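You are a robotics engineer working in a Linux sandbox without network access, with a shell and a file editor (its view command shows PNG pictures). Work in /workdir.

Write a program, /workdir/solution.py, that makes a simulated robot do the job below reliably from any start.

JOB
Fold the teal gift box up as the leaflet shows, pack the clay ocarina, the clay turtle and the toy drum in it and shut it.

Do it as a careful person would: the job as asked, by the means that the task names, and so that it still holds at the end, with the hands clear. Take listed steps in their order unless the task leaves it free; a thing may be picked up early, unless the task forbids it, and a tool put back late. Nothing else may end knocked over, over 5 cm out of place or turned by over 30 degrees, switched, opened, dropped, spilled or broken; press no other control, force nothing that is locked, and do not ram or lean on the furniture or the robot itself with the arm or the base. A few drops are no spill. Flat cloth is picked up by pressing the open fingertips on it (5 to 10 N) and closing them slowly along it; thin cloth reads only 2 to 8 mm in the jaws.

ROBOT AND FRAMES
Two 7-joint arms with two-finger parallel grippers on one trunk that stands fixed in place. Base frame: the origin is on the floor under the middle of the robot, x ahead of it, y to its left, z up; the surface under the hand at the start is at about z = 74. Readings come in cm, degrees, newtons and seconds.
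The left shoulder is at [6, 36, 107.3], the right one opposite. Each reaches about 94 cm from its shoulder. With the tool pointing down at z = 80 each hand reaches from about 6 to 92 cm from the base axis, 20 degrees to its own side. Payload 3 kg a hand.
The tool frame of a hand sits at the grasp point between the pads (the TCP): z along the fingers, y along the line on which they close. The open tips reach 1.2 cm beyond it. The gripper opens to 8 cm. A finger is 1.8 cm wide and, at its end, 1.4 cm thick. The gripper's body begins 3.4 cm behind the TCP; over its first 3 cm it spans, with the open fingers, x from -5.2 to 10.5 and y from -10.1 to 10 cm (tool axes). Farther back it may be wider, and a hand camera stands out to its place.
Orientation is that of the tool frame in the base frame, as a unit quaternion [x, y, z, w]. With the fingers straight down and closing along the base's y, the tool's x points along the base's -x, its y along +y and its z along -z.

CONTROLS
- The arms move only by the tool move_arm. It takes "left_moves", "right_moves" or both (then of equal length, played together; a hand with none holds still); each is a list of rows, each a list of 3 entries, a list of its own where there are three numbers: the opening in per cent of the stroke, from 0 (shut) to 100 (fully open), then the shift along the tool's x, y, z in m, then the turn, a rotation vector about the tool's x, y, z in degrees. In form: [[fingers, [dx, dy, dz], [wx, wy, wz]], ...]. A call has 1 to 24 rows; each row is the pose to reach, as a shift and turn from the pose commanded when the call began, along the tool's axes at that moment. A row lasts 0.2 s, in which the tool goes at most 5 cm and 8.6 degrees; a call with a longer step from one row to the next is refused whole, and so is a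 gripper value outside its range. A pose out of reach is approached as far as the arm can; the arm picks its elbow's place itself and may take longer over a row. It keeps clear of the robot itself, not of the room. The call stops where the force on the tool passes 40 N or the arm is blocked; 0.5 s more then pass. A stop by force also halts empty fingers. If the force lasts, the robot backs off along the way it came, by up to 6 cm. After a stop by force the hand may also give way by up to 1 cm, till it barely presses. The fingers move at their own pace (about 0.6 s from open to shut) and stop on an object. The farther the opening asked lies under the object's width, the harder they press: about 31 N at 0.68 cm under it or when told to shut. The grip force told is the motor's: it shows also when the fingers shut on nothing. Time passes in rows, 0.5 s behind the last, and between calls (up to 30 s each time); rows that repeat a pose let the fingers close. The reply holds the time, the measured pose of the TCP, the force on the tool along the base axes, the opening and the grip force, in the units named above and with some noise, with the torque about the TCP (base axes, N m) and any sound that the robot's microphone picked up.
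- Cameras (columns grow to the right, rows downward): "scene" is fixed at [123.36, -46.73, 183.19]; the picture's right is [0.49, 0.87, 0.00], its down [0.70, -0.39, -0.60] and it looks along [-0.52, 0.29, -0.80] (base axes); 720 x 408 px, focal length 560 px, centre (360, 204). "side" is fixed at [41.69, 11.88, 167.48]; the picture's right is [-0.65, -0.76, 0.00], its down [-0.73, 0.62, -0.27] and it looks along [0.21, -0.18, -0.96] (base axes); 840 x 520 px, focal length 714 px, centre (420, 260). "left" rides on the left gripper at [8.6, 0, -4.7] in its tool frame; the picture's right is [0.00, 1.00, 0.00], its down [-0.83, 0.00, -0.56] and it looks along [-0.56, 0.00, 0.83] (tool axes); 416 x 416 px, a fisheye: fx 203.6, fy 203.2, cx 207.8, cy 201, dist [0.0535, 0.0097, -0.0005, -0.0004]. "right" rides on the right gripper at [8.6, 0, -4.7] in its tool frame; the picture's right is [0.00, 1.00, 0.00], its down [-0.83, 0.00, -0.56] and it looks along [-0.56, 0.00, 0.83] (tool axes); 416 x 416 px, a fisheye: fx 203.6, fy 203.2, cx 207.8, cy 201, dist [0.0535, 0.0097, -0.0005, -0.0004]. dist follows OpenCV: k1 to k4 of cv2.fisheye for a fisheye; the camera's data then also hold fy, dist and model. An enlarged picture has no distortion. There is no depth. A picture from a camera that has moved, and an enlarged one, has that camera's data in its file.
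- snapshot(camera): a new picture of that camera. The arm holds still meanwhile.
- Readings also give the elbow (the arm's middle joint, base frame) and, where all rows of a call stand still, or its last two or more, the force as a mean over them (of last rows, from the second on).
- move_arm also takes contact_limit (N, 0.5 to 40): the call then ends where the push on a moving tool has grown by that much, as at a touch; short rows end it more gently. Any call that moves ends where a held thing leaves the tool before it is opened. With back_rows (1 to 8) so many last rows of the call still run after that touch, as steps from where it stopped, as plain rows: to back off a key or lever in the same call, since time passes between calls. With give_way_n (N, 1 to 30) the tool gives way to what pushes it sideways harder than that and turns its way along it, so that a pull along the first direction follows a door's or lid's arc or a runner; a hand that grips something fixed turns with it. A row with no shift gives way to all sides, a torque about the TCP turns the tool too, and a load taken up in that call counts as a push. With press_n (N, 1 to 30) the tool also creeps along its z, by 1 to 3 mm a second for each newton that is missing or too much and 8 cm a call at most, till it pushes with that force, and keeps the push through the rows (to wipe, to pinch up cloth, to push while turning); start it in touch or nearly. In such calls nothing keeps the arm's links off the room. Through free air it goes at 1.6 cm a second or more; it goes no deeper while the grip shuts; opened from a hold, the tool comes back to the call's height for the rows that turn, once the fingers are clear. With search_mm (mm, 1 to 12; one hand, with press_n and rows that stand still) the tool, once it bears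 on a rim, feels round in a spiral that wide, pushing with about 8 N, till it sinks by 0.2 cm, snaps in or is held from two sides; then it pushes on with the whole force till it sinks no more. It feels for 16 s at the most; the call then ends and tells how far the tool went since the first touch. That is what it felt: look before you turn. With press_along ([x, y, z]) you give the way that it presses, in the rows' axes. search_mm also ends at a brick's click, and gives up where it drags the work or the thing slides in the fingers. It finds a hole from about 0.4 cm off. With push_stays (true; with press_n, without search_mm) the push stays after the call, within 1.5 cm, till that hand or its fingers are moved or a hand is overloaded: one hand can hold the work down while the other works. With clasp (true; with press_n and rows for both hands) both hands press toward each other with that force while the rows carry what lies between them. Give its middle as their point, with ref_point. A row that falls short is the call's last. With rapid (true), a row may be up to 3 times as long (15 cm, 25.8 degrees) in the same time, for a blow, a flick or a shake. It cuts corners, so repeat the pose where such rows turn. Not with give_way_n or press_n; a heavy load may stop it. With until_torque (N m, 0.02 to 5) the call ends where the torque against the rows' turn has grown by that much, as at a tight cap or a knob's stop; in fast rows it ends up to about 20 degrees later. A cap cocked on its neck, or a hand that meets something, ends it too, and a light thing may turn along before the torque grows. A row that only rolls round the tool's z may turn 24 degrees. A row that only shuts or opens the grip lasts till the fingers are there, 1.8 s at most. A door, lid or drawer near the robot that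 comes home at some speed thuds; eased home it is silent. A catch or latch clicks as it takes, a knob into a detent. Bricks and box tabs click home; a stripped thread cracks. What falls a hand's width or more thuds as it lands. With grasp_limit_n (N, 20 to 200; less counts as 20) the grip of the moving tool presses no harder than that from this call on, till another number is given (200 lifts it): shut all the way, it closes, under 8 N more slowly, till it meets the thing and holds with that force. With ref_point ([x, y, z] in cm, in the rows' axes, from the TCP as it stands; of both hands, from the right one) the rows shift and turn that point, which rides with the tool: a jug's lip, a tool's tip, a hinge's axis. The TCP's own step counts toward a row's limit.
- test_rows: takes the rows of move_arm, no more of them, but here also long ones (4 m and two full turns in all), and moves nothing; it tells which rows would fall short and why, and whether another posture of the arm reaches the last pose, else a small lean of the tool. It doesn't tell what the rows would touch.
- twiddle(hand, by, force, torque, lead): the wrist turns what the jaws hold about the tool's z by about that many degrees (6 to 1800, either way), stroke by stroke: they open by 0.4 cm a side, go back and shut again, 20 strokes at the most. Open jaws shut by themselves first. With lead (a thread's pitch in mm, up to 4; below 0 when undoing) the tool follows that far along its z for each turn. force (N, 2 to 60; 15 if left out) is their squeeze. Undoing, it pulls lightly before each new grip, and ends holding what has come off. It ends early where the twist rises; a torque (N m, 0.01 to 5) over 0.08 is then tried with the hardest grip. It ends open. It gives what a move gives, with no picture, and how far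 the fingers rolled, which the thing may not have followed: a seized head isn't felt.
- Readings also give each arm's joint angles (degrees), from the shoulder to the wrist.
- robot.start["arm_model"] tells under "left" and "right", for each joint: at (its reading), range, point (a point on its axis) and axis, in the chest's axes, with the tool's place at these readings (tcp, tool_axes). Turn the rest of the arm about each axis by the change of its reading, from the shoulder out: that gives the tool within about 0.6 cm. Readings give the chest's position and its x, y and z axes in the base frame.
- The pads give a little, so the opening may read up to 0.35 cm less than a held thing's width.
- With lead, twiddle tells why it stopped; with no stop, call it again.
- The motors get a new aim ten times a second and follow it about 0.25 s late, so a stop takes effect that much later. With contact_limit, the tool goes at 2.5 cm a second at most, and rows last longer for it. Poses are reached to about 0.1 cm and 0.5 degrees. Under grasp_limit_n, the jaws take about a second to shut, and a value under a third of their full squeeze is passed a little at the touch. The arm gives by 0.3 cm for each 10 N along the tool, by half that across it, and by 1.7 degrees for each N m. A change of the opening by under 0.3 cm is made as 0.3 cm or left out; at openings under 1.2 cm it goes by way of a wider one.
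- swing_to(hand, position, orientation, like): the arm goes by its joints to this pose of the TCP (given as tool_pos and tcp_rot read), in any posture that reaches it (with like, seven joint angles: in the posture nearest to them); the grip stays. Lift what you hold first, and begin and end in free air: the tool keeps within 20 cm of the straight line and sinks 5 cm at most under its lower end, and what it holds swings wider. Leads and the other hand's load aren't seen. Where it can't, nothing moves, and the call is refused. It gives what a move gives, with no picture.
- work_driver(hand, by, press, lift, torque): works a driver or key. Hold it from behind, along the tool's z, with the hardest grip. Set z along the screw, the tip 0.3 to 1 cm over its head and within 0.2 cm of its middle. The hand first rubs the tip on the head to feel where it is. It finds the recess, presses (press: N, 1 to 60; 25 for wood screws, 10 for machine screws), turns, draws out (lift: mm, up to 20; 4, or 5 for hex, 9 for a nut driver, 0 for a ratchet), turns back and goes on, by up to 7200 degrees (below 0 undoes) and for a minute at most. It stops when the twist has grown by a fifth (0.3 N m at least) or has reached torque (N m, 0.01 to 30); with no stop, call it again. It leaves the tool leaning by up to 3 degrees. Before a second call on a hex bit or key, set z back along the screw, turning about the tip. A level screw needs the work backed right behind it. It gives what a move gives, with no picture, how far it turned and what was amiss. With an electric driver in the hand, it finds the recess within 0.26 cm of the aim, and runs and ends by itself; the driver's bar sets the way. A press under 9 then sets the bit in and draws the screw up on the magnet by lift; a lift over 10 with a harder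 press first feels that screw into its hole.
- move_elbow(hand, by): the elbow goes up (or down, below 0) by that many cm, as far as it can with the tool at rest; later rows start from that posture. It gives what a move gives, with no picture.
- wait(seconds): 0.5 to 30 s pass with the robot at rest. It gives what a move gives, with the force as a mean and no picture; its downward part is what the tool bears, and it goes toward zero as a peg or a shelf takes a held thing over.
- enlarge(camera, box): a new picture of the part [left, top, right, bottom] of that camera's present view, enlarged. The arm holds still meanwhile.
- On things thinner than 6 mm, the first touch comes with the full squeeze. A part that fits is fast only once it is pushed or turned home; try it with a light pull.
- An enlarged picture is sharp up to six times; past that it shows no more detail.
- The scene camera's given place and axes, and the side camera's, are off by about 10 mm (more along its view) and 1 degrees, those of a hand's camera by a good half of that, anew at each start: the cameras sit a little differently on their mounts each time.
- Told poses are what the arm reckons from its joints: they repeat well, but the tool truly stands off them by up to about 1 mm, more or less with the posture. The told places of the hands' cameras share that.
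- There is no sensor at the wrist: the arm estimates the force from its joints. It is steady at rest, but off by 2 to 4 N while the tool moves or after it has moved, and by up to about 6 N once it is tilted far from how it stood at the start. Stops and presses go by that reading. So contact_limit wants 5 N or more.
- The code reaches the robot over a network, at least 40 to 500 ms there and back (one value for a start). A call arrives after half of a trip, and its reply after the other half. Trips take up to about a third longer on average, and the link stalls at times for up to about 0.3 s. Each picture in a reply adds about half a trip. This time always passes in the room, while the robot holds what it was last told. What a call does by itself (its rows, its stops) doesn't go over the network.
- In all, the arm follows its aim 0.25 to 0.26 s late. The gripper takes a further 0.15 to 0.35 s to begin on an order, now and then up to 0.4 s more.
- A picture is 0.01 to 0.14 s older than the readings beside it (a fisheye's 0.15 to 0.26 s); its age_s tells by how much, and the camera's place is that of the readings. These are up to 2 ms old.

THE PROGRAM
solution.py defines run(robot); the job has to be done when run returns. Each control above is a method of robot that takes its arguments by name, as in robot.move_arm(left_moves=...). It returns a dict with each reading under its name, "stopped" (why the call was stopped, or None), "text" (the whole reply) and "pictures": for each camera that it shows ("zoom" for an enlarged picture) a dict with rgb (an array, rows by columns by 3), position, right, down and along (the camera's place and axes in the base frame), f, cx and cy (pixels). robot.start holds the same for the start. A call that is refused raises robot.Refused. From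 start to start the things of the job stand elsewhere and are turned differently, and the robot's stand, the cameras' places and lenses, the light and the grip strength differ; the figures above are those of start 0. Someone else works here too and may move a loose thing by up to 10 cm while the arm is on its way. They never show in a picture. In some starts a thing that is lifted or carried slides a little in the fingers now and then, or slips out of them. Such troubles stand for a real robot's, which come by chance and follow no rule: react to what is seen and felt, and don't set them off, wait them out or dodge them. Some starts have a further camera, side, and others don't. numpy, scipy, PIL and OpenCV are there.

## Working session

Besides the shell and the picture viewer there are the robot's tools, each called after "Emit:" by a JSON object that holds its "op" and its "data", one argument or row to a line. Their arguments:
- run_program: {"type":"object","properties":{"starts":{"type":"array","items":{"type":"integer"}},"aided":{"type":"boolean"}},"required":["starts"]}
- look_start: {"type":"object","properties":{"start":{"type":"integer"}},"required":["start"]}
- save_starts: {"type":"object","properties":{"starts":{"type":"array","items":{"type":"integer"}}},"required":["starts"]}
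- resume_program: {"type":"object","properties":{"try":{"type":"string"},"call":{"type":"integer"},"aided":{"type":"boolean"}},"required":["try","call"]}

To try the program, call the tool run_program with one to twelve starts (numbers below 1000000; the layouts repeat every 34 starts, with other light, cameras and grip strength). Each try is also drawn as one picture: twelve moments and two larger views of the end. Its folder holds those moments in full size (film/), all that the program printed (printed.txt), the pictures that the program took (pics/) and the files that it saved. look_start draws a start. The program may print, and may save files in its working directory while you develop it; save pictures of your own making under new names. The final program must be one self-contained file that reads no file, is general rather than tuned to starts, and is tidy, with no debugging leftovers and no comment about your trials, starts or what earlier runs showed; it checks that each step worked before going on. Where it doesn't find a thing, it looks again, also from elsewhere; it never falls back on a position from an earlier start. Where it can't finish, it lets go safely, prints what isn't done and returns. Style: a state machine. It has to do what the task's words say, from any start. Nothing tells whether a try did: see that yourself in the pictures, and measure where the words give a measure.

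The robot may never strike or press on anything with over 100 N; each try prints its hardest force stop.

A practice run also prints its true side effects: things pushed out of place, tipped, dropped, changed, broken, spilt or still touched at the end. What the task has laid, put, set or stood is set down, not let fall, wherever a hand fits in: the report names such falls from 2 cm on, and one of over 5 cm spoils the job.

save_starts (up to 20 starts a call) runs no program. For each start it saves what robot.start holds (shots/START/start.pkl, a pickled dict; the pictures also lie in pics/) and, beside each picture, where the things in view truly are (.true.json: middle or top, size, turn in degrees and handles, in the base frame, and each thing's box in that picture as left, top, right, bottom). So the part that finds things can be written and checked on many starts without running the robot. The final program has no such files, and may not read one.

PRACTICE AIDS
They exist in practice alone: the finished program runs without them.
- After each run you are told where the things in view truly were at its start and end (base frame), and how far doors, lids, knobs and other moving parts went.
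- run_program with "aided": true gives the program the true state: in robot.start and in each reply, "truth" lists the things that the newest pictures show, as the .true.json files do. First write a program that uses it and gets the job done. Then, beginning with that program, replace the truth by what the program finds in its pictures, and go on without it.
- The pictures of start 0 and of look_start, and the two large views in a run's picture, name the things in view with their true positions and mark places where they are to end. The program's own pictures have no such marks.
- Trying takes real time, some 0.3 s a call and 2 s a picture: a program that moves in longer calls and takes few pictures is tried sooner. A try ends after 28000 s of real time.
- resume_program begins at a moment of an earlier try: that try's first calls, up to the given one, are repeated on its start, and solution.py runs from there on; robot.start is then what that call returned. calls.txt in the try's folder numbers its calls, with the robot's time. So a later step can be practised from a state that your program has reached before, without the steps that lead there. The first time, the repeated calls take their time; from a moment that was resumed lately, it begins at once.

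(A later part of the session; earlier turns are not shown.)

```bash
cd /workdir && ls && wc -l src/*.py && ls runs | tail -12
```

```text
build.py
dev
geo0.py
last.sh
lg.sh
lo.sh
mont.py
ov.sh
pics
runs
shots
show0.py
solution.py
src
start0
v
   46 src/a_head.py
  217 src/b_arms.py
   93 src/c_box.py
  254 src/d_eyes.py
  177 src/e_plan.py
  477 src/f_steps.py
  351 src/g_job.py
 1615 total
065_start67
065_start68
066_start68
067_start61
068_start69
068_start71
068_start73
068_start75
068_start77
068_start79
068_start81
068_start83
```

```bash
cd /workdir && awk '/STATE shut/{f=1} f' runs/068_start83/log.txt | cut -c1-200 | grep -v -E "views_from|rise/|resync|^FULL|TOYS" | head -150
```

```text
STATE shut call 347 t848
  348 t854 stand_aside/send  L(49.53 0.71 34.82|0 -2 1|8.0) box -0.4 0.0 t0 
  349 t859 slide/send  R(-7.78 -0.19 3.05|-1 -0 1|3.5) box -0.4 0.0 t0 
  350 t862 grip/send  R(-7.76 -0.17 3.06|-1 0 -0|0.3) 
  351 t867 slide/send  R(0.06 -2.94 3.06|-2 1 1|0.3) box 2.3 4.3 t0 MOVED ocarina 0.6 2.9 MOVED turtle 5.6 -0.6 MOVED drum 6.6 4.9 
  352 t873 slide/send  R(11.12 3.85 3.07|-2 -0 2|0.3) box 4.9 8.3 t0 MOVED ocarina 3.5 6.4 MOVED turtle 1.8 0.3 MOVED drum 7.1 1.3 
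  353 t876 slide/send  R(14.09 10.33 3.07|-1 -2 3|0.3) box 6.4 10.4 t0 MOVED ocarina 3.5 2.8 MOVED turtle 0.5 1.7 MOVED drum 2.6 -0.3 
  354 t878 slide/send  R(14.08 10.33 3.07|-0 -0 -1|3.0) box 6.4 10.3 t0 
  357 t887 swing right [59.5, -22.0, -39.9, 142.5, -17.1, 55.9, -58.6] [6.4, -17.1, 11.3, 142.8, 4.4, 54.0, -75.4] 
LOOK 359 (55.6 -7.4 90.0) mis 0.045 cpu 0.2 err -0.21 0.12 0.0 bw=27/27 l=-1/-1 f=50/49 lw=95/90 rw=89/88
STATE shut call 359 t887
  360 t892 hold_tray/send  R(-12.30 -3.50 15.98|-1 -0 0|8.0) 
  361 t894 hold/send  R(-12.32 -3.52 6.13|-2 -1 1|8.0) 
  362 t896 touch/send*  R(-12.32 -3.55 5.58|-2 -1 1|8.0) 
  363 t898 press/send  R(-12.29 -3.59 5.35|-4 4 13|8.0) 
  364 t901 swing_lid/send  L(2.89 26.78 11.09|1 2 2|2.5) 
  365 t906 swing_lid/send  L(2.88 11.37 19.19|-0 2 0|3.3) 
  366 t910 swing_lid/send  L(2.86 0.74 16.90|0 2 2|3.6) bw=23
  367 t912 swing_lid/send  R(-18.65 -5.88 8.35|-0 -0 0|8.0) 
  368 t915 swing_lid/send  L(2.89 -3.66 13.23|1 1 3|3.6) 
  369 t921 tuck_flap/send  R(-22.10 13.94 11.97|-2 -2 1|8.0) 
  370 t924 tuck_flap/send  R(0.00 9.94 3.93|-0 2 1|8.0) box 0.7 -3.9 t0 MOVED ocarina 4.8 1.3 MOVED turtle 3.3 1.3 MOVED drum 3.7 0.2 bw=11
  371 t926 tuck_flap/send  R(-0.14 8.00 3.93|2 1 1|8.0) box 0.9 -5.8 t0 MOVED ocarina 1.9 0.2 MOVED turtle 1.9 0.2 MOVED drum 2.0 0.2 
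  372 t931 tuck_flap/send  L(2.88 -4.02 8.97|2 2 2|3.3) box 0.9 -5.9 t0 
  373 t932 tuck_flap/send  L(2.84 -4.49 7.15|2 -0 1|3.3) box 0.9 -5.9 t0 
  374 t935 tuck_flap/send  L(2.88 -5.61 7.79|0 1 1|4.5) box 0.9 -6.0 t0 
  375 t937 tuck_flap/send  R(-20.03 14.06 13.94|-0 0 -0|8.0) box 0.9 -5.9 t0 
  376 t941 press_lid/send  L(2.82 -5.81 5.44|0 2 2|4.5) box 0.9 -5.9 t0 
  377 t943 press_lid/send  L(2.85 -5.83 6.98|2 0 1|4.5) box 0.9 -5.9 t0 
  380 t950 swing left [-0.2, 6.8, 30.8, 117.2, -3.8, 56.5, -57.6] [14.3, 6.3, 15.9, 116.8, -1.8, 57.1, -59.2] 
  381 t954 swing right [-66.5, 67.9, 103.9, 122.9, -64.3, 89.0, -31.0] [13.3, -3.4, 2.1, 128.6, 0.2, 54.6, -74.7] 
LOOK 383 (61.6 -6.3 74.7) mis 0.042 cpu 0.3 err -0.19 0.07 -0.3 bw=13/12 l=-4/-3 f=48/49 lw=93/90 rw=85/86
  385 t959 swing right [15.9, -13.3, 7.1, 139.3, 2.0, 54.1, -53.2] [6.9, -13.7, 15.8, 139.2, 4.6, 54.2, -55.3] 
LOOK 387 (61.6 -6.4 74.8) mis 0.047 cpu 0.1 err -0.17 0.05 -0.2 bw=13/12 l=-4/-3 f=49/48 lw=92/90 rw=86/86
STATE shut call 387 t959
  388 t963 stand_aside/send  L(37.22 24.32 35.11|0 -2 1|8.0) 
  389 t968 slide/send  R(-7.66 -0.21 3.15|0 -2 1|3.5) 
  390 t971 grip/send  R(-7.66 -0.20 3.18|-0 -1 0|0.3) bw=15
  391 t975 slide/send  R(-7.01 1.61 3.20|-3 -1 2|0.3) box 0.4 3.8 t0 MOVED ocarina -4.2 1.2 MOVED turtle -2.8 1.1 MOVED drum -3.2 2.2 
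  392 t976 slide/send  R(-6.99 1.63 3.20|-2 -2 -0|3.0) box 0.5 3.8 t0 
LOOK 396 (58.1 -4.8 89.7) mis 0.046 cpu 0.1 err -0.14 0.11 -0.3 bw=15/15 l=-2/-3 f=47/48 lw=94/90 rw=87/86
STATE shut call 396 t982
  397 t987 hold_tray/send  R(-12.40 -3.63 16.09|-2 -0 0|8.0) 
  398 t989 hold/send  R(-12.31 -3.69 6.20|-1 -1 -0|8.0) 
  399 t990 touch/send*  R(-12.30 -3.71 5.59|-2 -1 0|8.0) 
  400 t992 press/send  R(-12.24 -3.78 5.46|-4 3 14|8.0) 
  401 t996 swing_lid/send  L(3.03 29.21 6.75|-0 3 -0|2.0) f=57
  402 t1002 swing_lid/send  L(2.96 15.86 18.56|0 2 3|3.1) l=6 rbe=88 f=66
  403 t1007 swing_lid/send  L(3.05 0.74 16.93|1 1 2|3.4) l=26 rbe=90 f=64
  404 t1009 swing_lid/send  R(-18.69 -5.87 8.33|-2 -1 0|8.0) lbe=90 bw=90
  405 t1012 swing_lid/send  L(3.06 -3.69 13.19|1 1 3|3.4) l=50 f=67
  406 t1017 tuck_flap/send  R(-21.96 14.03 11.97|-1 -2 1|8.0) 
  407 t1022 tuck_flap/send  R(0.00 9.89 3.91|0 1 1|8.0) 
  408 t1024 tuck_flap/send  R(-0.01 8.06 3.94|0 4 0|8.0) f=68
  409 t1028 tuck_flap/send  L(3.09 -4.04 8.99|-0 -4 4|3.0) l=68 f=103
  410 t1030 tuck_flap/send  L(3.11 -4.48 7.13|0 -3 2|3.3) l=77
  411 t1033 tuck_flap/send  L(3.06 -5.52 7.69|2 1 1|4.7) box 0.1 -0.6 t0 MOVED ocarina 0.7 0.2 MOVED turtle 0.6 0.2 MOVED drum 0.7 0.2 bw=86 l=82 f=93
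  412 t1036 tuck_flap/send  R(-20.04 13.99 13.88|0 -1 0|8.0) box 0.1 -0.6 t0 
  413 t1040 press_lid/send  L(3.06 -5.70 5.44|0 -1 2|4.7) box 0.1 -0.5 t0 l=94 f=86
  414 t1042 press_lid/send  L(3.05 -5.75 6.92|0 2 1|4.7) box 0.1 -0.5 t0 
  417 t1050 swing left [-10.7, 9.9, 38.7, 114.4, -7.6, 58.1, -58.6] [9.8, 8.1, 17.2, 114.6, -3.0, 57.7, -61.9] 
  418 t1053 swing right [-60.9, 62.8, 99.7, 117.5, -61.5, 85.4, -31.7] [-40.7, 3.3, 58.7, 122.4, -3.6, 55.9, -69.6] 
LOOK 420 (58.7 -4.5 88.2) mis 0.047 cpu 0.3 err -0.22 0.08 -0.8 bw=87/86 l=92/94 f=59/86 lw=94/89 rw=89/88
STATE shut call 420 t1053
## The box is folded, packed and shut.
END t1053 lbe=89 ls=90 bw=86 lw=89 lfe=90 l=94 fw=90 wt=83 rbe=90 rs=90 rw=88 rfe=90 f=86 iw=96
```

```bash
cd /workdir && cat src/a_head.py src/b_arms.py src/c_box.py
```

```text
"""Fold the teal gift box, pack three toys in it and shut it.

Lengths are in cm, angles in degrees. Box work is described in the box's own frame:
U across the box toward the robot's left, Y from the front wall toward the lid, Z up from the table.
"""
import re
from collections import Counter, namedtuple
from functools import partial

import cv2
import numpy as np
from scipy.ndimage import binary_fill_holes, map_coordinates
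from scipy.spatial.transform import Rotation

HANDS = ('left', 'right')
SIDE = {'left': 1, 'right': -1}
OTHER = {'left': 'right', 'right': 'left'}
TABLE = 74.0
LEAFLET_LEAN = 0.5      # the leaflet leans away to the left by at least this much for each cm of height


def vec(*values):
    return np.array(values, float)


def sind(angle):
    return np.sin(np.radians(angle))


def cosd(angle):
    return np.cos(np.radians(angle))


def unit(angle):
    return vec(cosd(angle), sind(angle))


def steps(start, end, size):
    """Values from just after start up to end, at most size apart."""
    return np.linspace(start, end, int(np.ceil(abs(end - start) / size - 1e-6)) + 1)[1:]


class Failed(Exception):
    """A step did not go as planned; the state machine looks again and decides."""


# ---------------------------------------------------------------- arms

TIP = 1.25              # fingertips beyond the TCP
FINGER = 1.25           # from a finger's pad to its back
HALF_WIDTH = 0.9        # half a finger's width
GRASP_LEVEL = 0.45      # fingertips over the floor when they take a toy
WRIST = 21.0            # wrist above the TCP, along the tool
REACH = 78.0            # comfortable distance from shoulder to wrist
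ELBOW_ROOM = 28.5       # nearer to the trunk than this, two hands get in each other's way
SHOULDER = {'left': vec(6, 36, 107.3), 'right': vec(6, -36, 107.3)}
MID_HEADING = {'left': 95.0, 'right': 230.0}    # middle of each wrist's travel
ELBOWS_UP = {'left': 15.0, 'right': 22.0}       # third joint, for elbows that stand up and only a little out
ELBOWS_OUT = {'left': 42.0, 'right': 42.0}      # the same, for forearms that keep apart close to the trunk
DOWN = np.diag([1.0, -1.0, -1.0])

Pose = namedtuple('Pose', 'place axes opening')


def attitude(head, lean, roll):
    """Upright axes turned to a heading, leaned toward it and rolled toward its left."""
    return Rotation.from_euler('ZXY', [head, -roll, lean], degrees=True).as_matrix()


def hand_angles(hand, axes):
    """Heading (within the wrist's travel), lean and roll of a tool orientation."""
    head, roll, lean = Rotation.from_matrix(axes @ DOWN).as_euler('ZXY', degrees=True)
    return vec((head - MID_HEADING[hand] + 180) % 360 + MID_HEADING[hand] - 180, lean, -roll)


def stretch(hand, pose):
    """Distance from the shoulder to the wrist in that pose."""
    return np.linalg.norm(pose.place - WRIST * pose.axes[:, 2] - SHOULDER[hand])


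def safe_drop(z):
    """How far the TCP may sink in one row from that height, so that a thing in its way is not struck hard."""
    return max(0.85, (z - TABLE - 8) / 2)


class Frame:
    """A frame on the table. With mirror set its first axis is flipped."""

    def __init__(self, x, y, yaw=0.0, mirror=False, z=TABLE):
        self.origin, self.mirror = vec(x, y, z), mirror
        self.axes = attitude(yaw, 0, 0) @ np.diag([-1.0 if mirror else 1.0, 1.0, 1.0])

    def world(self, points):
        return self.origin + np.asarray(points, float) @ self.axes.T

    def local(self, points):
        return (np.asarray(points, float) - self.origin) @ self.axes

    def pose(self, point, head, lean=0.0, roll=0.0, opening=0.0, ahead=0.0, aside=0.0):
        """The pose that puts one spot of the fingertips' plane at point.

        The camera side of the hand faces head. The spot lies ahead (toward head) and aside
        (toward head + 90) of the middle between the tips.
        """
        turn = self.axes @ attitude(head, lean, roll)
        x, z = turn[:, 0], -turn[:, 2]
        return Pose(self.world(point) - turn @ vec(ahead, aside, -TIP), np.c_[x, np.cross(z, x), z], opening)


class Arms:
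    """Moves the hands through poses given in the base frame and keeps the latest readings."""

    def __init__(self, robot):
        self.robot = robot
        self.reply = robot.start
        self.aim = {hand: self.measured(hand) for hand in HANDS}
        self.stale = set()      # hands whose aim was last taken from a reading under load
        self.clicks = 0
        self.upset = False

    def measured(self, hand):
        axes = Rotation.from_quat(self.reply[hand + '_tcp_rot']).as_matrix()
        return Pose(vec(*self.reply[hand + '_tool_pos']), axes, min(8.0, self.opening(hand)))

    def opening(self, hand):
        return self.reply[hand + '_opening']

    def grips(self, hand):
        return self.opening(hand) > self.aim[hand].opening + 0.1 and self.reply[hand + '_grasp_force'] > 5

    def holds_toy(self, hand):
        return self.grips(hand) and self.aim[hand].opening == 0 and self.opening(hand) > 2.5

    def force(self, hand):
        return vec(*self.reply[hand + '_contact_force'])

    def tips(self, hand):
        pose = self.measured(hand)
        return pose.place + TIP * pose.axes[:, 2]

    def shifted(self, hand, shift, opening=None):
        aim = self.aim[hand]
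        return Pose(aim.place + shift, aim.axes, aim.opening if opening is None else opening)

    def raised(self, hand, by, opening=None):
        return self.shifted(hand, vec(0, 0, by), opening)

    def between(self, hand, start, end):
        return self._rows({hand: [end]}, 2, 15, {hand: start})[hand]

    def _rows(self, ways, step, turn, starts):
        """Cuts the ways into short rows, the same number for each hand."""
        rows = {hand: [] for hand in ways}
        last = dict(starts)
        for index in range(len(next(iter(ways.values())))):
            legs = {}
            for hand, way in ways.items():
                legs[hand] = [np.r_[pose.place, hand_angles(hand, pose.axes), pose.opening]
                              for pose in (last[hand], way[index])]
                last[hand] = way[index]
            count = 1
            for a, b in legs.values():
                dh, dl, dr = np.abs(b - a)[3:6]
                angle = np.sqrt(dh ** 2 + dl ** 2 + dr ** 2 + 2 * dh * dl * sind(max(abs(a[5]), abs(b[5]))))
                count = max(count, int(np.ceil(max(np.linalg.norm((b - a)[:3]) / step, angle / turn) - 1e-6)))
            share = 0.0
            while share < 1 - 1e-6:
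                share = min(1.0, share + 1 / count,
                            *[share + safe_drop(a[2] + (b[2] - a[2]) * share) / (a[2] - b[2])
                              for a, b in legs.values() if b[2] < a[2]])
                for hand, (a, b) in legs.items():
                    v = a + (b - a) * share
                    rows[hand].append(Pose(v[:3], attitude(*v[3:6]) @ DOWN, v[6]))
        return rows

    def _send(self, rows, options):
        """One call of move_arm; the aims follow what the robot then holds."""
        moves = {}
        for hand, poses in rows.items():
            place, axes, _ = self.aim[hand]
            moves[hand + '_moves'] = [
                [float(np.clip(pose.opening * 12.5, 0, 100)), ((pose.place - place) @ axes / 100).tolist(),
                 np.degrees(Rotation.from_matrix(axes.T @ pose.axes).as_rotvec()).tolist()] for pose in poses]
        self.reply = self.robot.move_arm(**moves, **options)
        self.clicks += sum(line.count('click') for line in self.reply['text'].splitlines() if line.startswith('heard'))
        stop = self.reply['stopped'] or ''
        let_slip = re.search(r'row (\d+).*left the tool', stop)
        gentle = 'press_n' in options or 'as much' in stop or let_slip
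        trouble = stop if stop and not gentle else None
        for hand, poses in rows.items():
            goal, now = poses[-1], self.measured(hand)
            short = hand + ' hand out of reach' in self.reply['text']
            off = np.linalg.norm(goal.place - now.place)
            turned = np.degrees(Rotation.from_matrix(goal.axes.T @ now.axes).magnitude())
            if stop or gentle or short:
                self.aim[hand] = Pose(now.place, goal.axes if gentle and turned < 1.7 else now.axes, goal.opening)
                self.stale.add(hand)
                if short and not stop and off > 0.7:
                    trouble = 'the %s hand fell short of its pose' % hand
                continue
            free = np.linalg.norm(goal.place - self.aim[hand].place) > 1 and np.linalg.norm(self.force(hand)) < 4.5
            if free and (hand in self.stale or off > 0.25 or turned > 0.9):
                goal = Pose(now.place, now.axes if turned > 0.9 else goal.axes, goal.opening)
                self.stale.discard(hand)
            self.aim[hand] = goal
        if trouble:
            raise Failed(trouble)
        if let_slip:    # card slides out of the fingers in many a step; a lost toy shows in their opening
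            rest = {hand: poses[int(let_slip.group(1)):] for hand, poses in rows.items()}
            return any(rest.values()) and self.move(rest, 4.9, 8.5, **options)
        return bool(stop)

    def move(self, ways, step=4.5, turn=8.0, **options):
        """Plays equally long lists of poses together. Tells whether a touch ended the move."""
        rows = self._rows(ways, step, turn, self.aim)
        if len(next(iter(rows.values()))) <= 24:
            return self._send(rows, options)
        if self._send({hand: poses[:24] for hand, poses in rows.items()}, options):
            return True
        return self.move({hand: poses[24:] for hand, poses in rows.items()}, 4.9, 8.5, **options)

    def swing(self, hand, pose, like):
        self.reply = self.robot.swing_to(hand=hand, position=pose.place.tolist(), like=list(like),
                                         orientation=Rotation.from_matrix(pose.axes).as_quat().tolist())
        self.aim[hand] = self.measured(hand)._replace(opening=self.aim[hand].opening)

    def set_elbows(self, rolls):
        """Brings the elbows, which wander, to that posture. The hands have to be in free air."""
        for hand in HANDS:
            angles = vec(*self.reply[hand + '_joint angles'])
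            off = angles[2] - rolls[hand]
            if abs(off) > 12:
                angles[[0, 2, 4]] += off, -off, -angles[4]
                self.swing(hand, self.aim[hand], angles.tolist())

    def unwind(self):
        """Swings an arm whose wrist has turned over up and back into the posture of the start."""
        for hand in HANDS:
            angles = self.reply[hand + '_joint angles']
            if abs(angles[4]) > 120 or angles[5] < -15:
                (x, y, _), axes, opening = self.aim[hand]
                upright = attitude(hand_angles(hand, axes)[0], 0, 0) @ DOWN
                high = Pose(vec(np.clip(x, 45, 65), y + 6 * SIDE[hand], TABLE + 34), upright, opening)
                self.swing(hand, high, self.robot.start[hand + '_joint angles'])

    def go(self, hand, *poses, **options):
        return self.move({hand: poses}, **options)

    def touch(self, hand, goal, step=0.3):
        """Goes toward goal till the hand meets something."""
        return self.go(hand, goal, step=step, contact_limit=5)

    def press(self, hand, force, way=None, stay=False):
        """Presses straight down with that force, on the spot or along a way."""
        aim = self.aim[hand]
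        self.go(hand, *way or [aim] * 4, press_n=force, push_stays=stay, press_along=(-aim.axes[2]).tolist())

    def grip(self, hand, pose, force):
        """Shuts the fingers in that pose and tells the width of what they hold."""
        self.go(hand, *[pose._replace(opening=0.0)] * 3, grasp_limit_n=force)
        return self.opening(hand)


# ---------------------------------------------------------------- the card

SKIN = 0.15             # half the card's thickness
SIDE_AT, END_AT = 7.65, 7.16    # creases round the base, from its middle
WALL = 5.11             # height of the walls
INNER_EDGE = 17.72      # free edge of the inner wall in the flat blank
LID = 13.3
FLAP_AT, FLAP = 25.57, 4.3
WING_AT, WING = 7.19, 4.28

Panel = namedtuple('Panel', 'parent way at outline')


def whole(*half):
    """An outline that is symmetric about the box's middle line."""
    return [*half, *[(-u, y) for u, y in reversed(half)]]


def cut_blank():
    """The panels of the flat blank. Each hangs on its parent by a crease at that distance that way."""
    panels = {
        'base': Panel(None, 0, 0, whole((SIDE_AT, -END_AT), (SIDE_AT, END_AT))),
        'front wall': Panel('base', 270, END_AT, whole((7.8, -END_AT), (7.8, -12.27))),
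        'wall top': Panel('front wall', 270, 12.27, whole((7.35, -12.27), (7.35, -12.95))),
        'inner wall': Panel('wall top', 270, 12.95, whole((7.35, -12.95), (7.02, -INNER_EDGE), (6.05, -INNER_EDGE),
                                                          (5.65, -18.02), (2.7, -18.02), (2.35, -INNER_EDGE))),
        'back wall': Panel('base', 90, END_AT, whole((7.8, END_AT), (7.8, 12.27))),
        'lid': Panel('back wall', 90, 12.27, whole((WING_AT, 12.27), (WING_AT, FLAP_AT))),
        'flap': Panel('lid', 90, FLAP_AT, whole((6.72, FLAP_AT), (5.52, 29.89))),
    }
    wing = vec((WING_AT, 13), (8.3, 13.25), (9.45, 14.3), (10.6, 15.9), (11.47, 17.65), (11.47, 23.15), (WING_AT, 25))
    side = vec((SIDE_AT, -6.82), (12.75, -6.82), (12.75, 6.82), (SIDE_AT, 6.82))
    ear = vec((7.95, 6.82), (12.55, 6.82), (12.55, 10.7), (11.6, 12.65), (7.95, 12.7))
    for hand, s in SIDE.items():
        panels[hand + ' wing'] = Panel('lid', 90 - 90 * s, WING_AT, wing * (s, 1))
        panels[hand + ' side'] = Panel('base', 90 - 90 * s, SIDE_AT, side * (s, 1))
        panels[hand + ' back ear'] = Panel(hand + ' side', 90, 6.82, ear * (s, 1))
        panels[hand + ' front ear'] = Panel(hand + ' side', 270, 6.82, ear * (s, -1))
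    return panels


PANELS = cut_blank()
CREASES = [name for name in PANELS if name != 'base']


def rim(outline, spacing):
    """Points along an outline, and the outward direction at each."""
    corners = vec(*outline)
    sense = np.sign(cv2.contourArea(corners.astype(np.float32), True))
    points, outward = [], []
    for a, b in zip(corners, np.roll(corners, -1, 0)):
        length = np.linalg.norm(b - a)
        count = int(np.ceil(length / spacing))
        points += [a + (b - a) * (k + 0.5) / count for k in range(count)]
        outward += [vec(b[1] - a[1], a[0] - b[0]) * sense / length] * count
    return vec(*points), vec(*outward)


RIMS = {name: rim(panel.outline, 0.6) for name, panel in PANELS.items()}


class Box(Frame):
    """Where the box stands and how far each crease is folded."""

    def __init__(self, x, y, yaw, folds=None):
        super().__init__(x, y, yaw, mirror=sind(yaw) < 0)
        self.stand = vec(x, y, yaw)
        self.folds = {**dict.fromkeys(CREASES, 0.0), **(folds or {})}
        self.placed = {'base': (self.axes, self.world((0, 0, SKIN)))}
        for name in CREASES:
            parent, way, at, _ = PANELS[name]
            out, up, angle = vec(*unit(way), 0), vec(0, 0, 1), self.folds[name]
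            turn = (np.eye(3) + (cosd(angle) - 1) * (np.outer(out, out) + np.outer(up, up))
                    + sind(angle) * (np.outer(up, out) - np.outer(out, up)))
            axes, origin = self.placed[parent]
            self.placed[name] = axes @ turn, origin + axes @ (out - turn @ out) * at

    def refolded(self, folds):
        return Box(*self.stand, {**self.folds, **folds})

    def lid_slope(self):
        return self.folds['back wall'] + self.folds['lid']

    def face(self, name, points, eye=None):
        """Points of the flat blank where that panel has them now: on the face turned to the eye, if given."""
        axes, origin = self.placed[name]
        lift = 0.0 if eye is None else SKIN * np.sign((eye - origin) @ axes[:, 2])
        return origin + np.asarray(points, float) @ axes[:, :2].T + lift * axes[:, 2]

    def edges(self):
        return np.vstack([self.face(name, RIMS[name][0]) for name in PANELS])
```

```bash
cd /workdir && sed -n 1,250p src/f_steps.py
```

```text
# ---------------------------------------------------------------- folding

def lifted(pose, by):
    return pose._replace(place=pose.place + vec(0, 0, by))


def over(pose, height):
    """That pose with the fingertips at this height over the table."""
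    return lifted(pose, TABLE + height - pose.place[2] - TIP * pose.axes[2, 2])


class Crease:
    """One spot on a crease, with a panel of that length lying flat beyond it."""

    def __init__(self, box, way, at, length, beside):
        self.box, self.way, self.at, self.length, self.beside = box, way, at, length, vec(*beside)

    def point(self, out, z):
        return vec(*self.beside + (self.at + out) * unit(self.way), z)

    def on_panel(self, angle, radius):
        """How far out and up the panel's outer face is at that fold and radius."""
        return radius * unit(angle) + SKIN * vec(sind(angle), 1 - cosd(angle))

    def finger_back(self, out, z, head, tilt=0.0, lean=0.0):
        """The back of the shut fingers faces the crease; the hand tilts away from it."""
        sense = sind(self.way - head)
        return self.box.pose(self.point(out, z), head, lean, sense * tilt, aside=-sense * FINGER)

    def finger_side(self, out, z, lean, ahead=HALF_WIDTH):
        """The side of the shut fingers faces the crease; the camera faces away from it."""
        return self.box.pose(self.point(out, z), self.way, lean, ahead=-ahead)


class Lid:
    """Poses of the open hand that shuts the lid, for given folds of back wall, lid and flap."""

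    def __init__(self, box, hand):
        self.box, self.hand, self.side = box, hand, SIDE[hand]

    @staticmethod
    def on_lid(back, lid, inset):
        return vec(END_AT, SKIN) + WALL * unit(back) + (LID - inset) * unit(back + lid) + SKIN * unit(back + lid - 90)

    @staticmethod
    def on_flap(back, lid, flap, out):
        return (vec(END_AT, SKIN) + WALL * unit(back) + LID * unit(back + lid)
                + out * unit(back + lid + flap) + SKIN * unit(back + lid + flap - 90))

    def pose(self, point, tilt, opening, aside):
        return self.box.pose((3 * self.side, *point), outward(self.hand), 8, self.side * tilt, opening,
                             aside=self.side * aside)

    def pushing(self, back, lid, flap, tilt, opening):
        """The leading finger is on the flap."""
        pad = back + lid + flap > 180 - tilt
        point = self.on_flap(back, lid, flap, 3.4 - FINGER * pad)
        return self.pose(point, tilt, opening, -opening / 2 - FINGER * (not pad))

    def tucking(self, back, lid, flap, inset, hover):
        """One pad is on the flap, the other on or over the lid."""
        point = self.on_flap(back, lid, flap, 2.2)
        span = point - self.on_lid(back, lid, inset) - hover * unit(back + lid - 90)
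        opening = np.linalg.norm(span)
        return self.pose(point, np.degrees(np.arctan2(span[1], -span[0])), opening, -opening / 2)

    def closing(self, back, lid, tilt, opening):
        """The trailing finger is on the lid."""
        return self.pose(self.on_lid(back, lid, 2.6), tilt, opening, opening / 2)


def through(shape, *keys):
    """The poses of that shape on the way from each of these sets of numbers to the next."""
    way = []
    for a, b in zip(vec(*keys), vec(*keys[1:])):
        count = int(max(abs(sum(b[:2] - a[:2])) / 2.5, abs(b[2] - a[2]) / 5)) + 1
        way += [shape(*a + (b - a) * share) for share in steps(0, 1, 1 / count)]
    return way


class Folder:
    """The hand movements that fold the box. Each takes the box as it was last seen."""

    def __init__(self, arms):
        self.arms = arms

    def hold(self, hand, pose, force):
        """Comes down on the card and keeps it pressed to the table."""
        self.arms.go(hand, lifted(pose, 0.6))
        self.arms.touch(hand, lifted(pose, -0.9))
        self.arms.press(hand, force, stay=True)
        if abs(self.arms.measured(hand).place[2] - pose.place[2]) > 0.9:
            raise Failed('the %s hand found nothing to hold down' % hand)

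    def take_wall(self, hand, pose, force=30):
        if not 0.12 < self.arms.grip(hand, pose, force) < 0.7:
            raise Failed('the %s hand did not get hold of the card' % hand)

    def lift_edge(self, hand, crease, head, force, top=48):
        """Feels for a flat panel's edge, bites into it with that force and raises it: it then stays off the table."""
        def finger(out, z=0.0, tilt=0.0):
            return crease.finger_back(out, level + z, head, tilt)

        def push():
            return (arms.force(hand) - free) @ out

        arms, edge, level = self.arms, crease.length, 0.0
        out = crease.box.axes @ vec(*unit(crease.way), 0)
        arms.go(hand, over(finger(edge + 0.9), arms.tips(hand)[2] - TABLE), finger(edge + 1.1, 1.5))
        if arms.touch(hand, finger(edge + 0.9, 0.3), step=0.25):
            raise Failed('something lies in the way of the %s hand' % hand)
        if arms.touch(hand, finger(edge + 0.9, -0.25), step=0.06):
            level = np.clip(arms.tips(hand)[2] - TABLE + 0.02, -0.08, 0.08)
        arms.go(hand, finger(edge + 0.8))
        free = arms.force(hand)
        for _ in range(6):
            arms.touch(hand, finger(edge - 1.2), step=0.15)
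            felt, bite = edge + (arms.measured(hand).place - finger(edge).place) @ out, 0.28
            arms.go(hand, finger(felt - bite))
            if push() > 3.3:
                break
        else:
            raise Failed('the %s hand did not feel the edge' % hand)
        while push() < force and bite < 0.6:
            bite += 0.12
            arms.go(hand, finger(felt - bite))
        crease.at += felt - edge
        arms.go(hand, *[finger(*crease.on_panel(a, edge - bite), np.interp(a, (10, 50), (0, 15))) for a in steps(0, top, 3)])
        arms.go(hand, finger(edge + 1, 2.15, 10), step=1)

    def push_over(self, hand, crease, finger, top, force=0):
        """Gets under a raised panel and folds it to that angle, or till it resists with that force.

        finger(out, z, angle) gives the poses.
        """
        def at(angle):
            radius = crease.length - np.interp(angle, (15, 50, 90, 130), (0.25, 0.8, 1.2, 1.0))
            return finger(*crease.on_panel(angle, radius) - (0, np.interp(angle, (15, 50, 75), (0.6, 0.4, 0))), angle)

        easy = top - 25 if force else top
        self.arms.go(hand, finger(crease.length + 1, 2.2, 15), finger(crease.length + 0.8, 0.5, 15), at(15))
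        self.arms.go(hand, *map(at, steps(15, easy, 5.5)))
        if force:
            self.arms.go(hand, *map(at, steps(easy, top, 1.8)), contact_limit=force)
        self.arms.go(hand, *map(at, steps(easy, 0.45 * top, 10)))

    def drag(self, box, goal):
        """Moves the flat blank to a new stand under the fingertips, which slip by about a fifth of the way."""
        arms = self.arms
        stands = [Box(*box.stand + share * (goal - box.stand)) for share in np.linspace(-0.12, 1.12, 5)]
        ways = {hand: [stand.pose((10.2 * SIDE[hand], 0, 0.45), outward(hand), 8, 0, 6) for stand in stands]
                for hand in HANDS}
        if max(stretch(hand, pose) for hand in HANDS for pose in ways[hand]) > REACH + 1.5:
            way = [stand.pose((0, 0, 0.45), outward('right'), 8, 0, 6) for stand in stands]
            ways = {'right': way}
            self.stand_aside('left')
        arms.move({hand: [over(way[0], 12), lifted(way[0], 0.6)] for hand, way in ways.items()})
        arms.move({hand: [lifted(way[0], -0.9)] for hand, way in ways.items()}, step=0.3, contact_limit=5)
        arms.move({hand: [arms.aim[hand]] * 5 for hand in ways}, press_n=9)
        arms.move({hand: [lifted(pose, arms.aim[hand].place[2] - pose.place[2]) for pose in way[1:]]
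                   for hand, way in ways.items()}, step=0.6, turn=2, press_n=9)
        arms.move({hand: [arms.raised(hand, 3)] for hand in ways}, step=1)

    def slide(self, box, goal):
        """Moves the box to a new stand by a side wall, if one is up."""
        arms = self.arms

        def way(hand):
            slant = 90 - box.folds[hand + ' side']
            stands = [Frame(*box.stand + share * (goal - box.stand), box.mirror) for share in np.linspace(0, 1, 13)]
            return [stand.pose((SIDE[hand] * (SIDE_AT + 3 * sind(slant)), 0, 3.1), 90, 0, -SIDE[hand] * slant)
                    for stand in stands]

        hands = [hand for hand in HANDS
                 if box.folds[hand + ' side'] > 55 and all(within_wrist(hand, pose) for pose in way(hand))]
        if not hands:
            self.drag(box, goal)
            return
        hand = min(hands, key=lambda hand: max(stretch(hand, pose) for pose in way(hand)))
        start, *rest = way(hand)
        self.stand_aside(OTHER[hand])
        arms.go(hand, over(start, 16)._replace(opening=3.5), start._replace(opening=3.5))
        self.take_wall(hand, start)
        arms.go(hand, *rest, step=0.8, turn=3)
        arms.go(hand, *[rest[-1]._replace(opening=3.0)] * 2)

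    def stand_aside(self, hand):
        self.arms.go(hand, Frame(0, 0).pose((48, 36 * SIDE[hand], 35), 180 - 90 * SIDE[hand], opening=8))

    def fold_side(self, box, hand):
        """Folds a side far past upright, since it springs back, while the other hand holds the base."""
        other, crease = OTHER[hand], Crease(box, outward(hand), SIDE_AT, WALL, (0, 0))
        holding = box.pose((3.8 * SIDE[other], 0, 0.45), outward(other), 10, 0, 4)
        flat = box.folds[hand + ' side'] < 14
        ready = crease.finger_back(WALL + 2, 12, 90) if flat else crease.finger_side(WALL + 1, 12, 9)
        self.arms.move({hand: [ready], other: [over(holding, 12)]})
        self.hold(other, holding, 24)
        if flat:
            self.lift_edge(hand, crease, 90, 8, 52)
        self.push_over(hand, crease, lambda out, z, _: crease.finger_side(out, z, 9), 162, 27)
        self.arms.go(hand, self.arms.raised(hand, 4))

    def square_sides(self, box):
        """Pushes sides that have sunk upright again, from both hands at once."""
        creases = {hand: Crease(box, outward(hand), SIDE_AT, WALL, (0, 2)) for hand in HANDS}

        def way(*points, **options):
            self.arms.move({hand: [crease.finger_side(out, z, 10) for out, z in points]
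                            for hand, crease in creases.items()}, **options)

        way((6, 13), (6, 1.5))
        way((3.5, 1.5), (0.9, 3.6), step=0.5)
        way((-0.3, 3.8), step=0.15, contact_limit=10)
        way((1.5, 3.8), (2, 13), step=1.5)

    def fold_ears(self, box, hand, ends):
        """One open hand sweeps a side's ears in, its inner finger backing the wall; the other holds the far side."""
        arms, s, other = self.arms, SIDE[hand], OTHER[hand]

        def holding(slant, opening=0.0):
            return box.pose((-s * (SIDE_AT + 2.6 * sind(slant)), 0, SKIN + 2.6 * cosd(slant)), 90, 0, s * slant, opening)

        def spanning(end, inner, outer):
            inner, outer = vec(*inner) * (s, end), vec(*outer) * (s, end)
            head = np.degrees(np.arctan2(*(outer - inner)[::-1] * end)) - 90 * s
            return box.pose((*(inner + outer) / 2, 2.6), head, 8 * cosd(outward(hand) - head),
                            8 * sind(outward(hand) - head), np.linalg.norm(outer - inner) - 1.3)

        arms.move({hand: [box.pose((14 * s, 0, 13), outward(hand), 12, 0, 6.5)], other: [over(holding(8, 5), 12)]})
        arms.go(other, holding(8, 5))
        self.take_wall(other, holding(8))
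        arms.go(other, lifted(holding(20), -0.1), turn=4)
        for end in ends:
            way = [spanning(end, *fingers) for fingers in (
                ((5.9, 3), (12.2, 9.3)), ((6.65, 3), (9.3, 10.3)), ((6.65, 2.5), (7, 10.6)), ((6.65, 2), (5, 10)),
                ((6.4, 0.5), (4.4, 8.2)), ((6, -2), (4.4, 5.6)), ((6, -3.5), (5.2, 4.2)), ((6, -4.5), (6, 3.4)))]
            arms.go(hand, lifted(way[0], 6), way[0])
            arms.go(hand, *way[1:], way[-1], step=0.9, turn=4)
            arms.go(hand, *way[-2:2:-1], lifted(way[3], 6), step=1.5)
        arms.go(hand, box.pose((15 * s, 0, 14), outward(hand), 12, 0, 6.5))
        arms.go(other, holding(8), *[holding(8, 4)] * 3, turn=4)

    def hold_lid_flat(self, box, hand):
        pose = flat_lid_holder(box, hand)
        self.arms.go(hand, over(pose, 14))
        self.hold(hand, pose, 22)

    def curl_front(self, box):
        """Stands the inner wall up, to have a handle for the front wall."""
        hand, other = roles(box)
```

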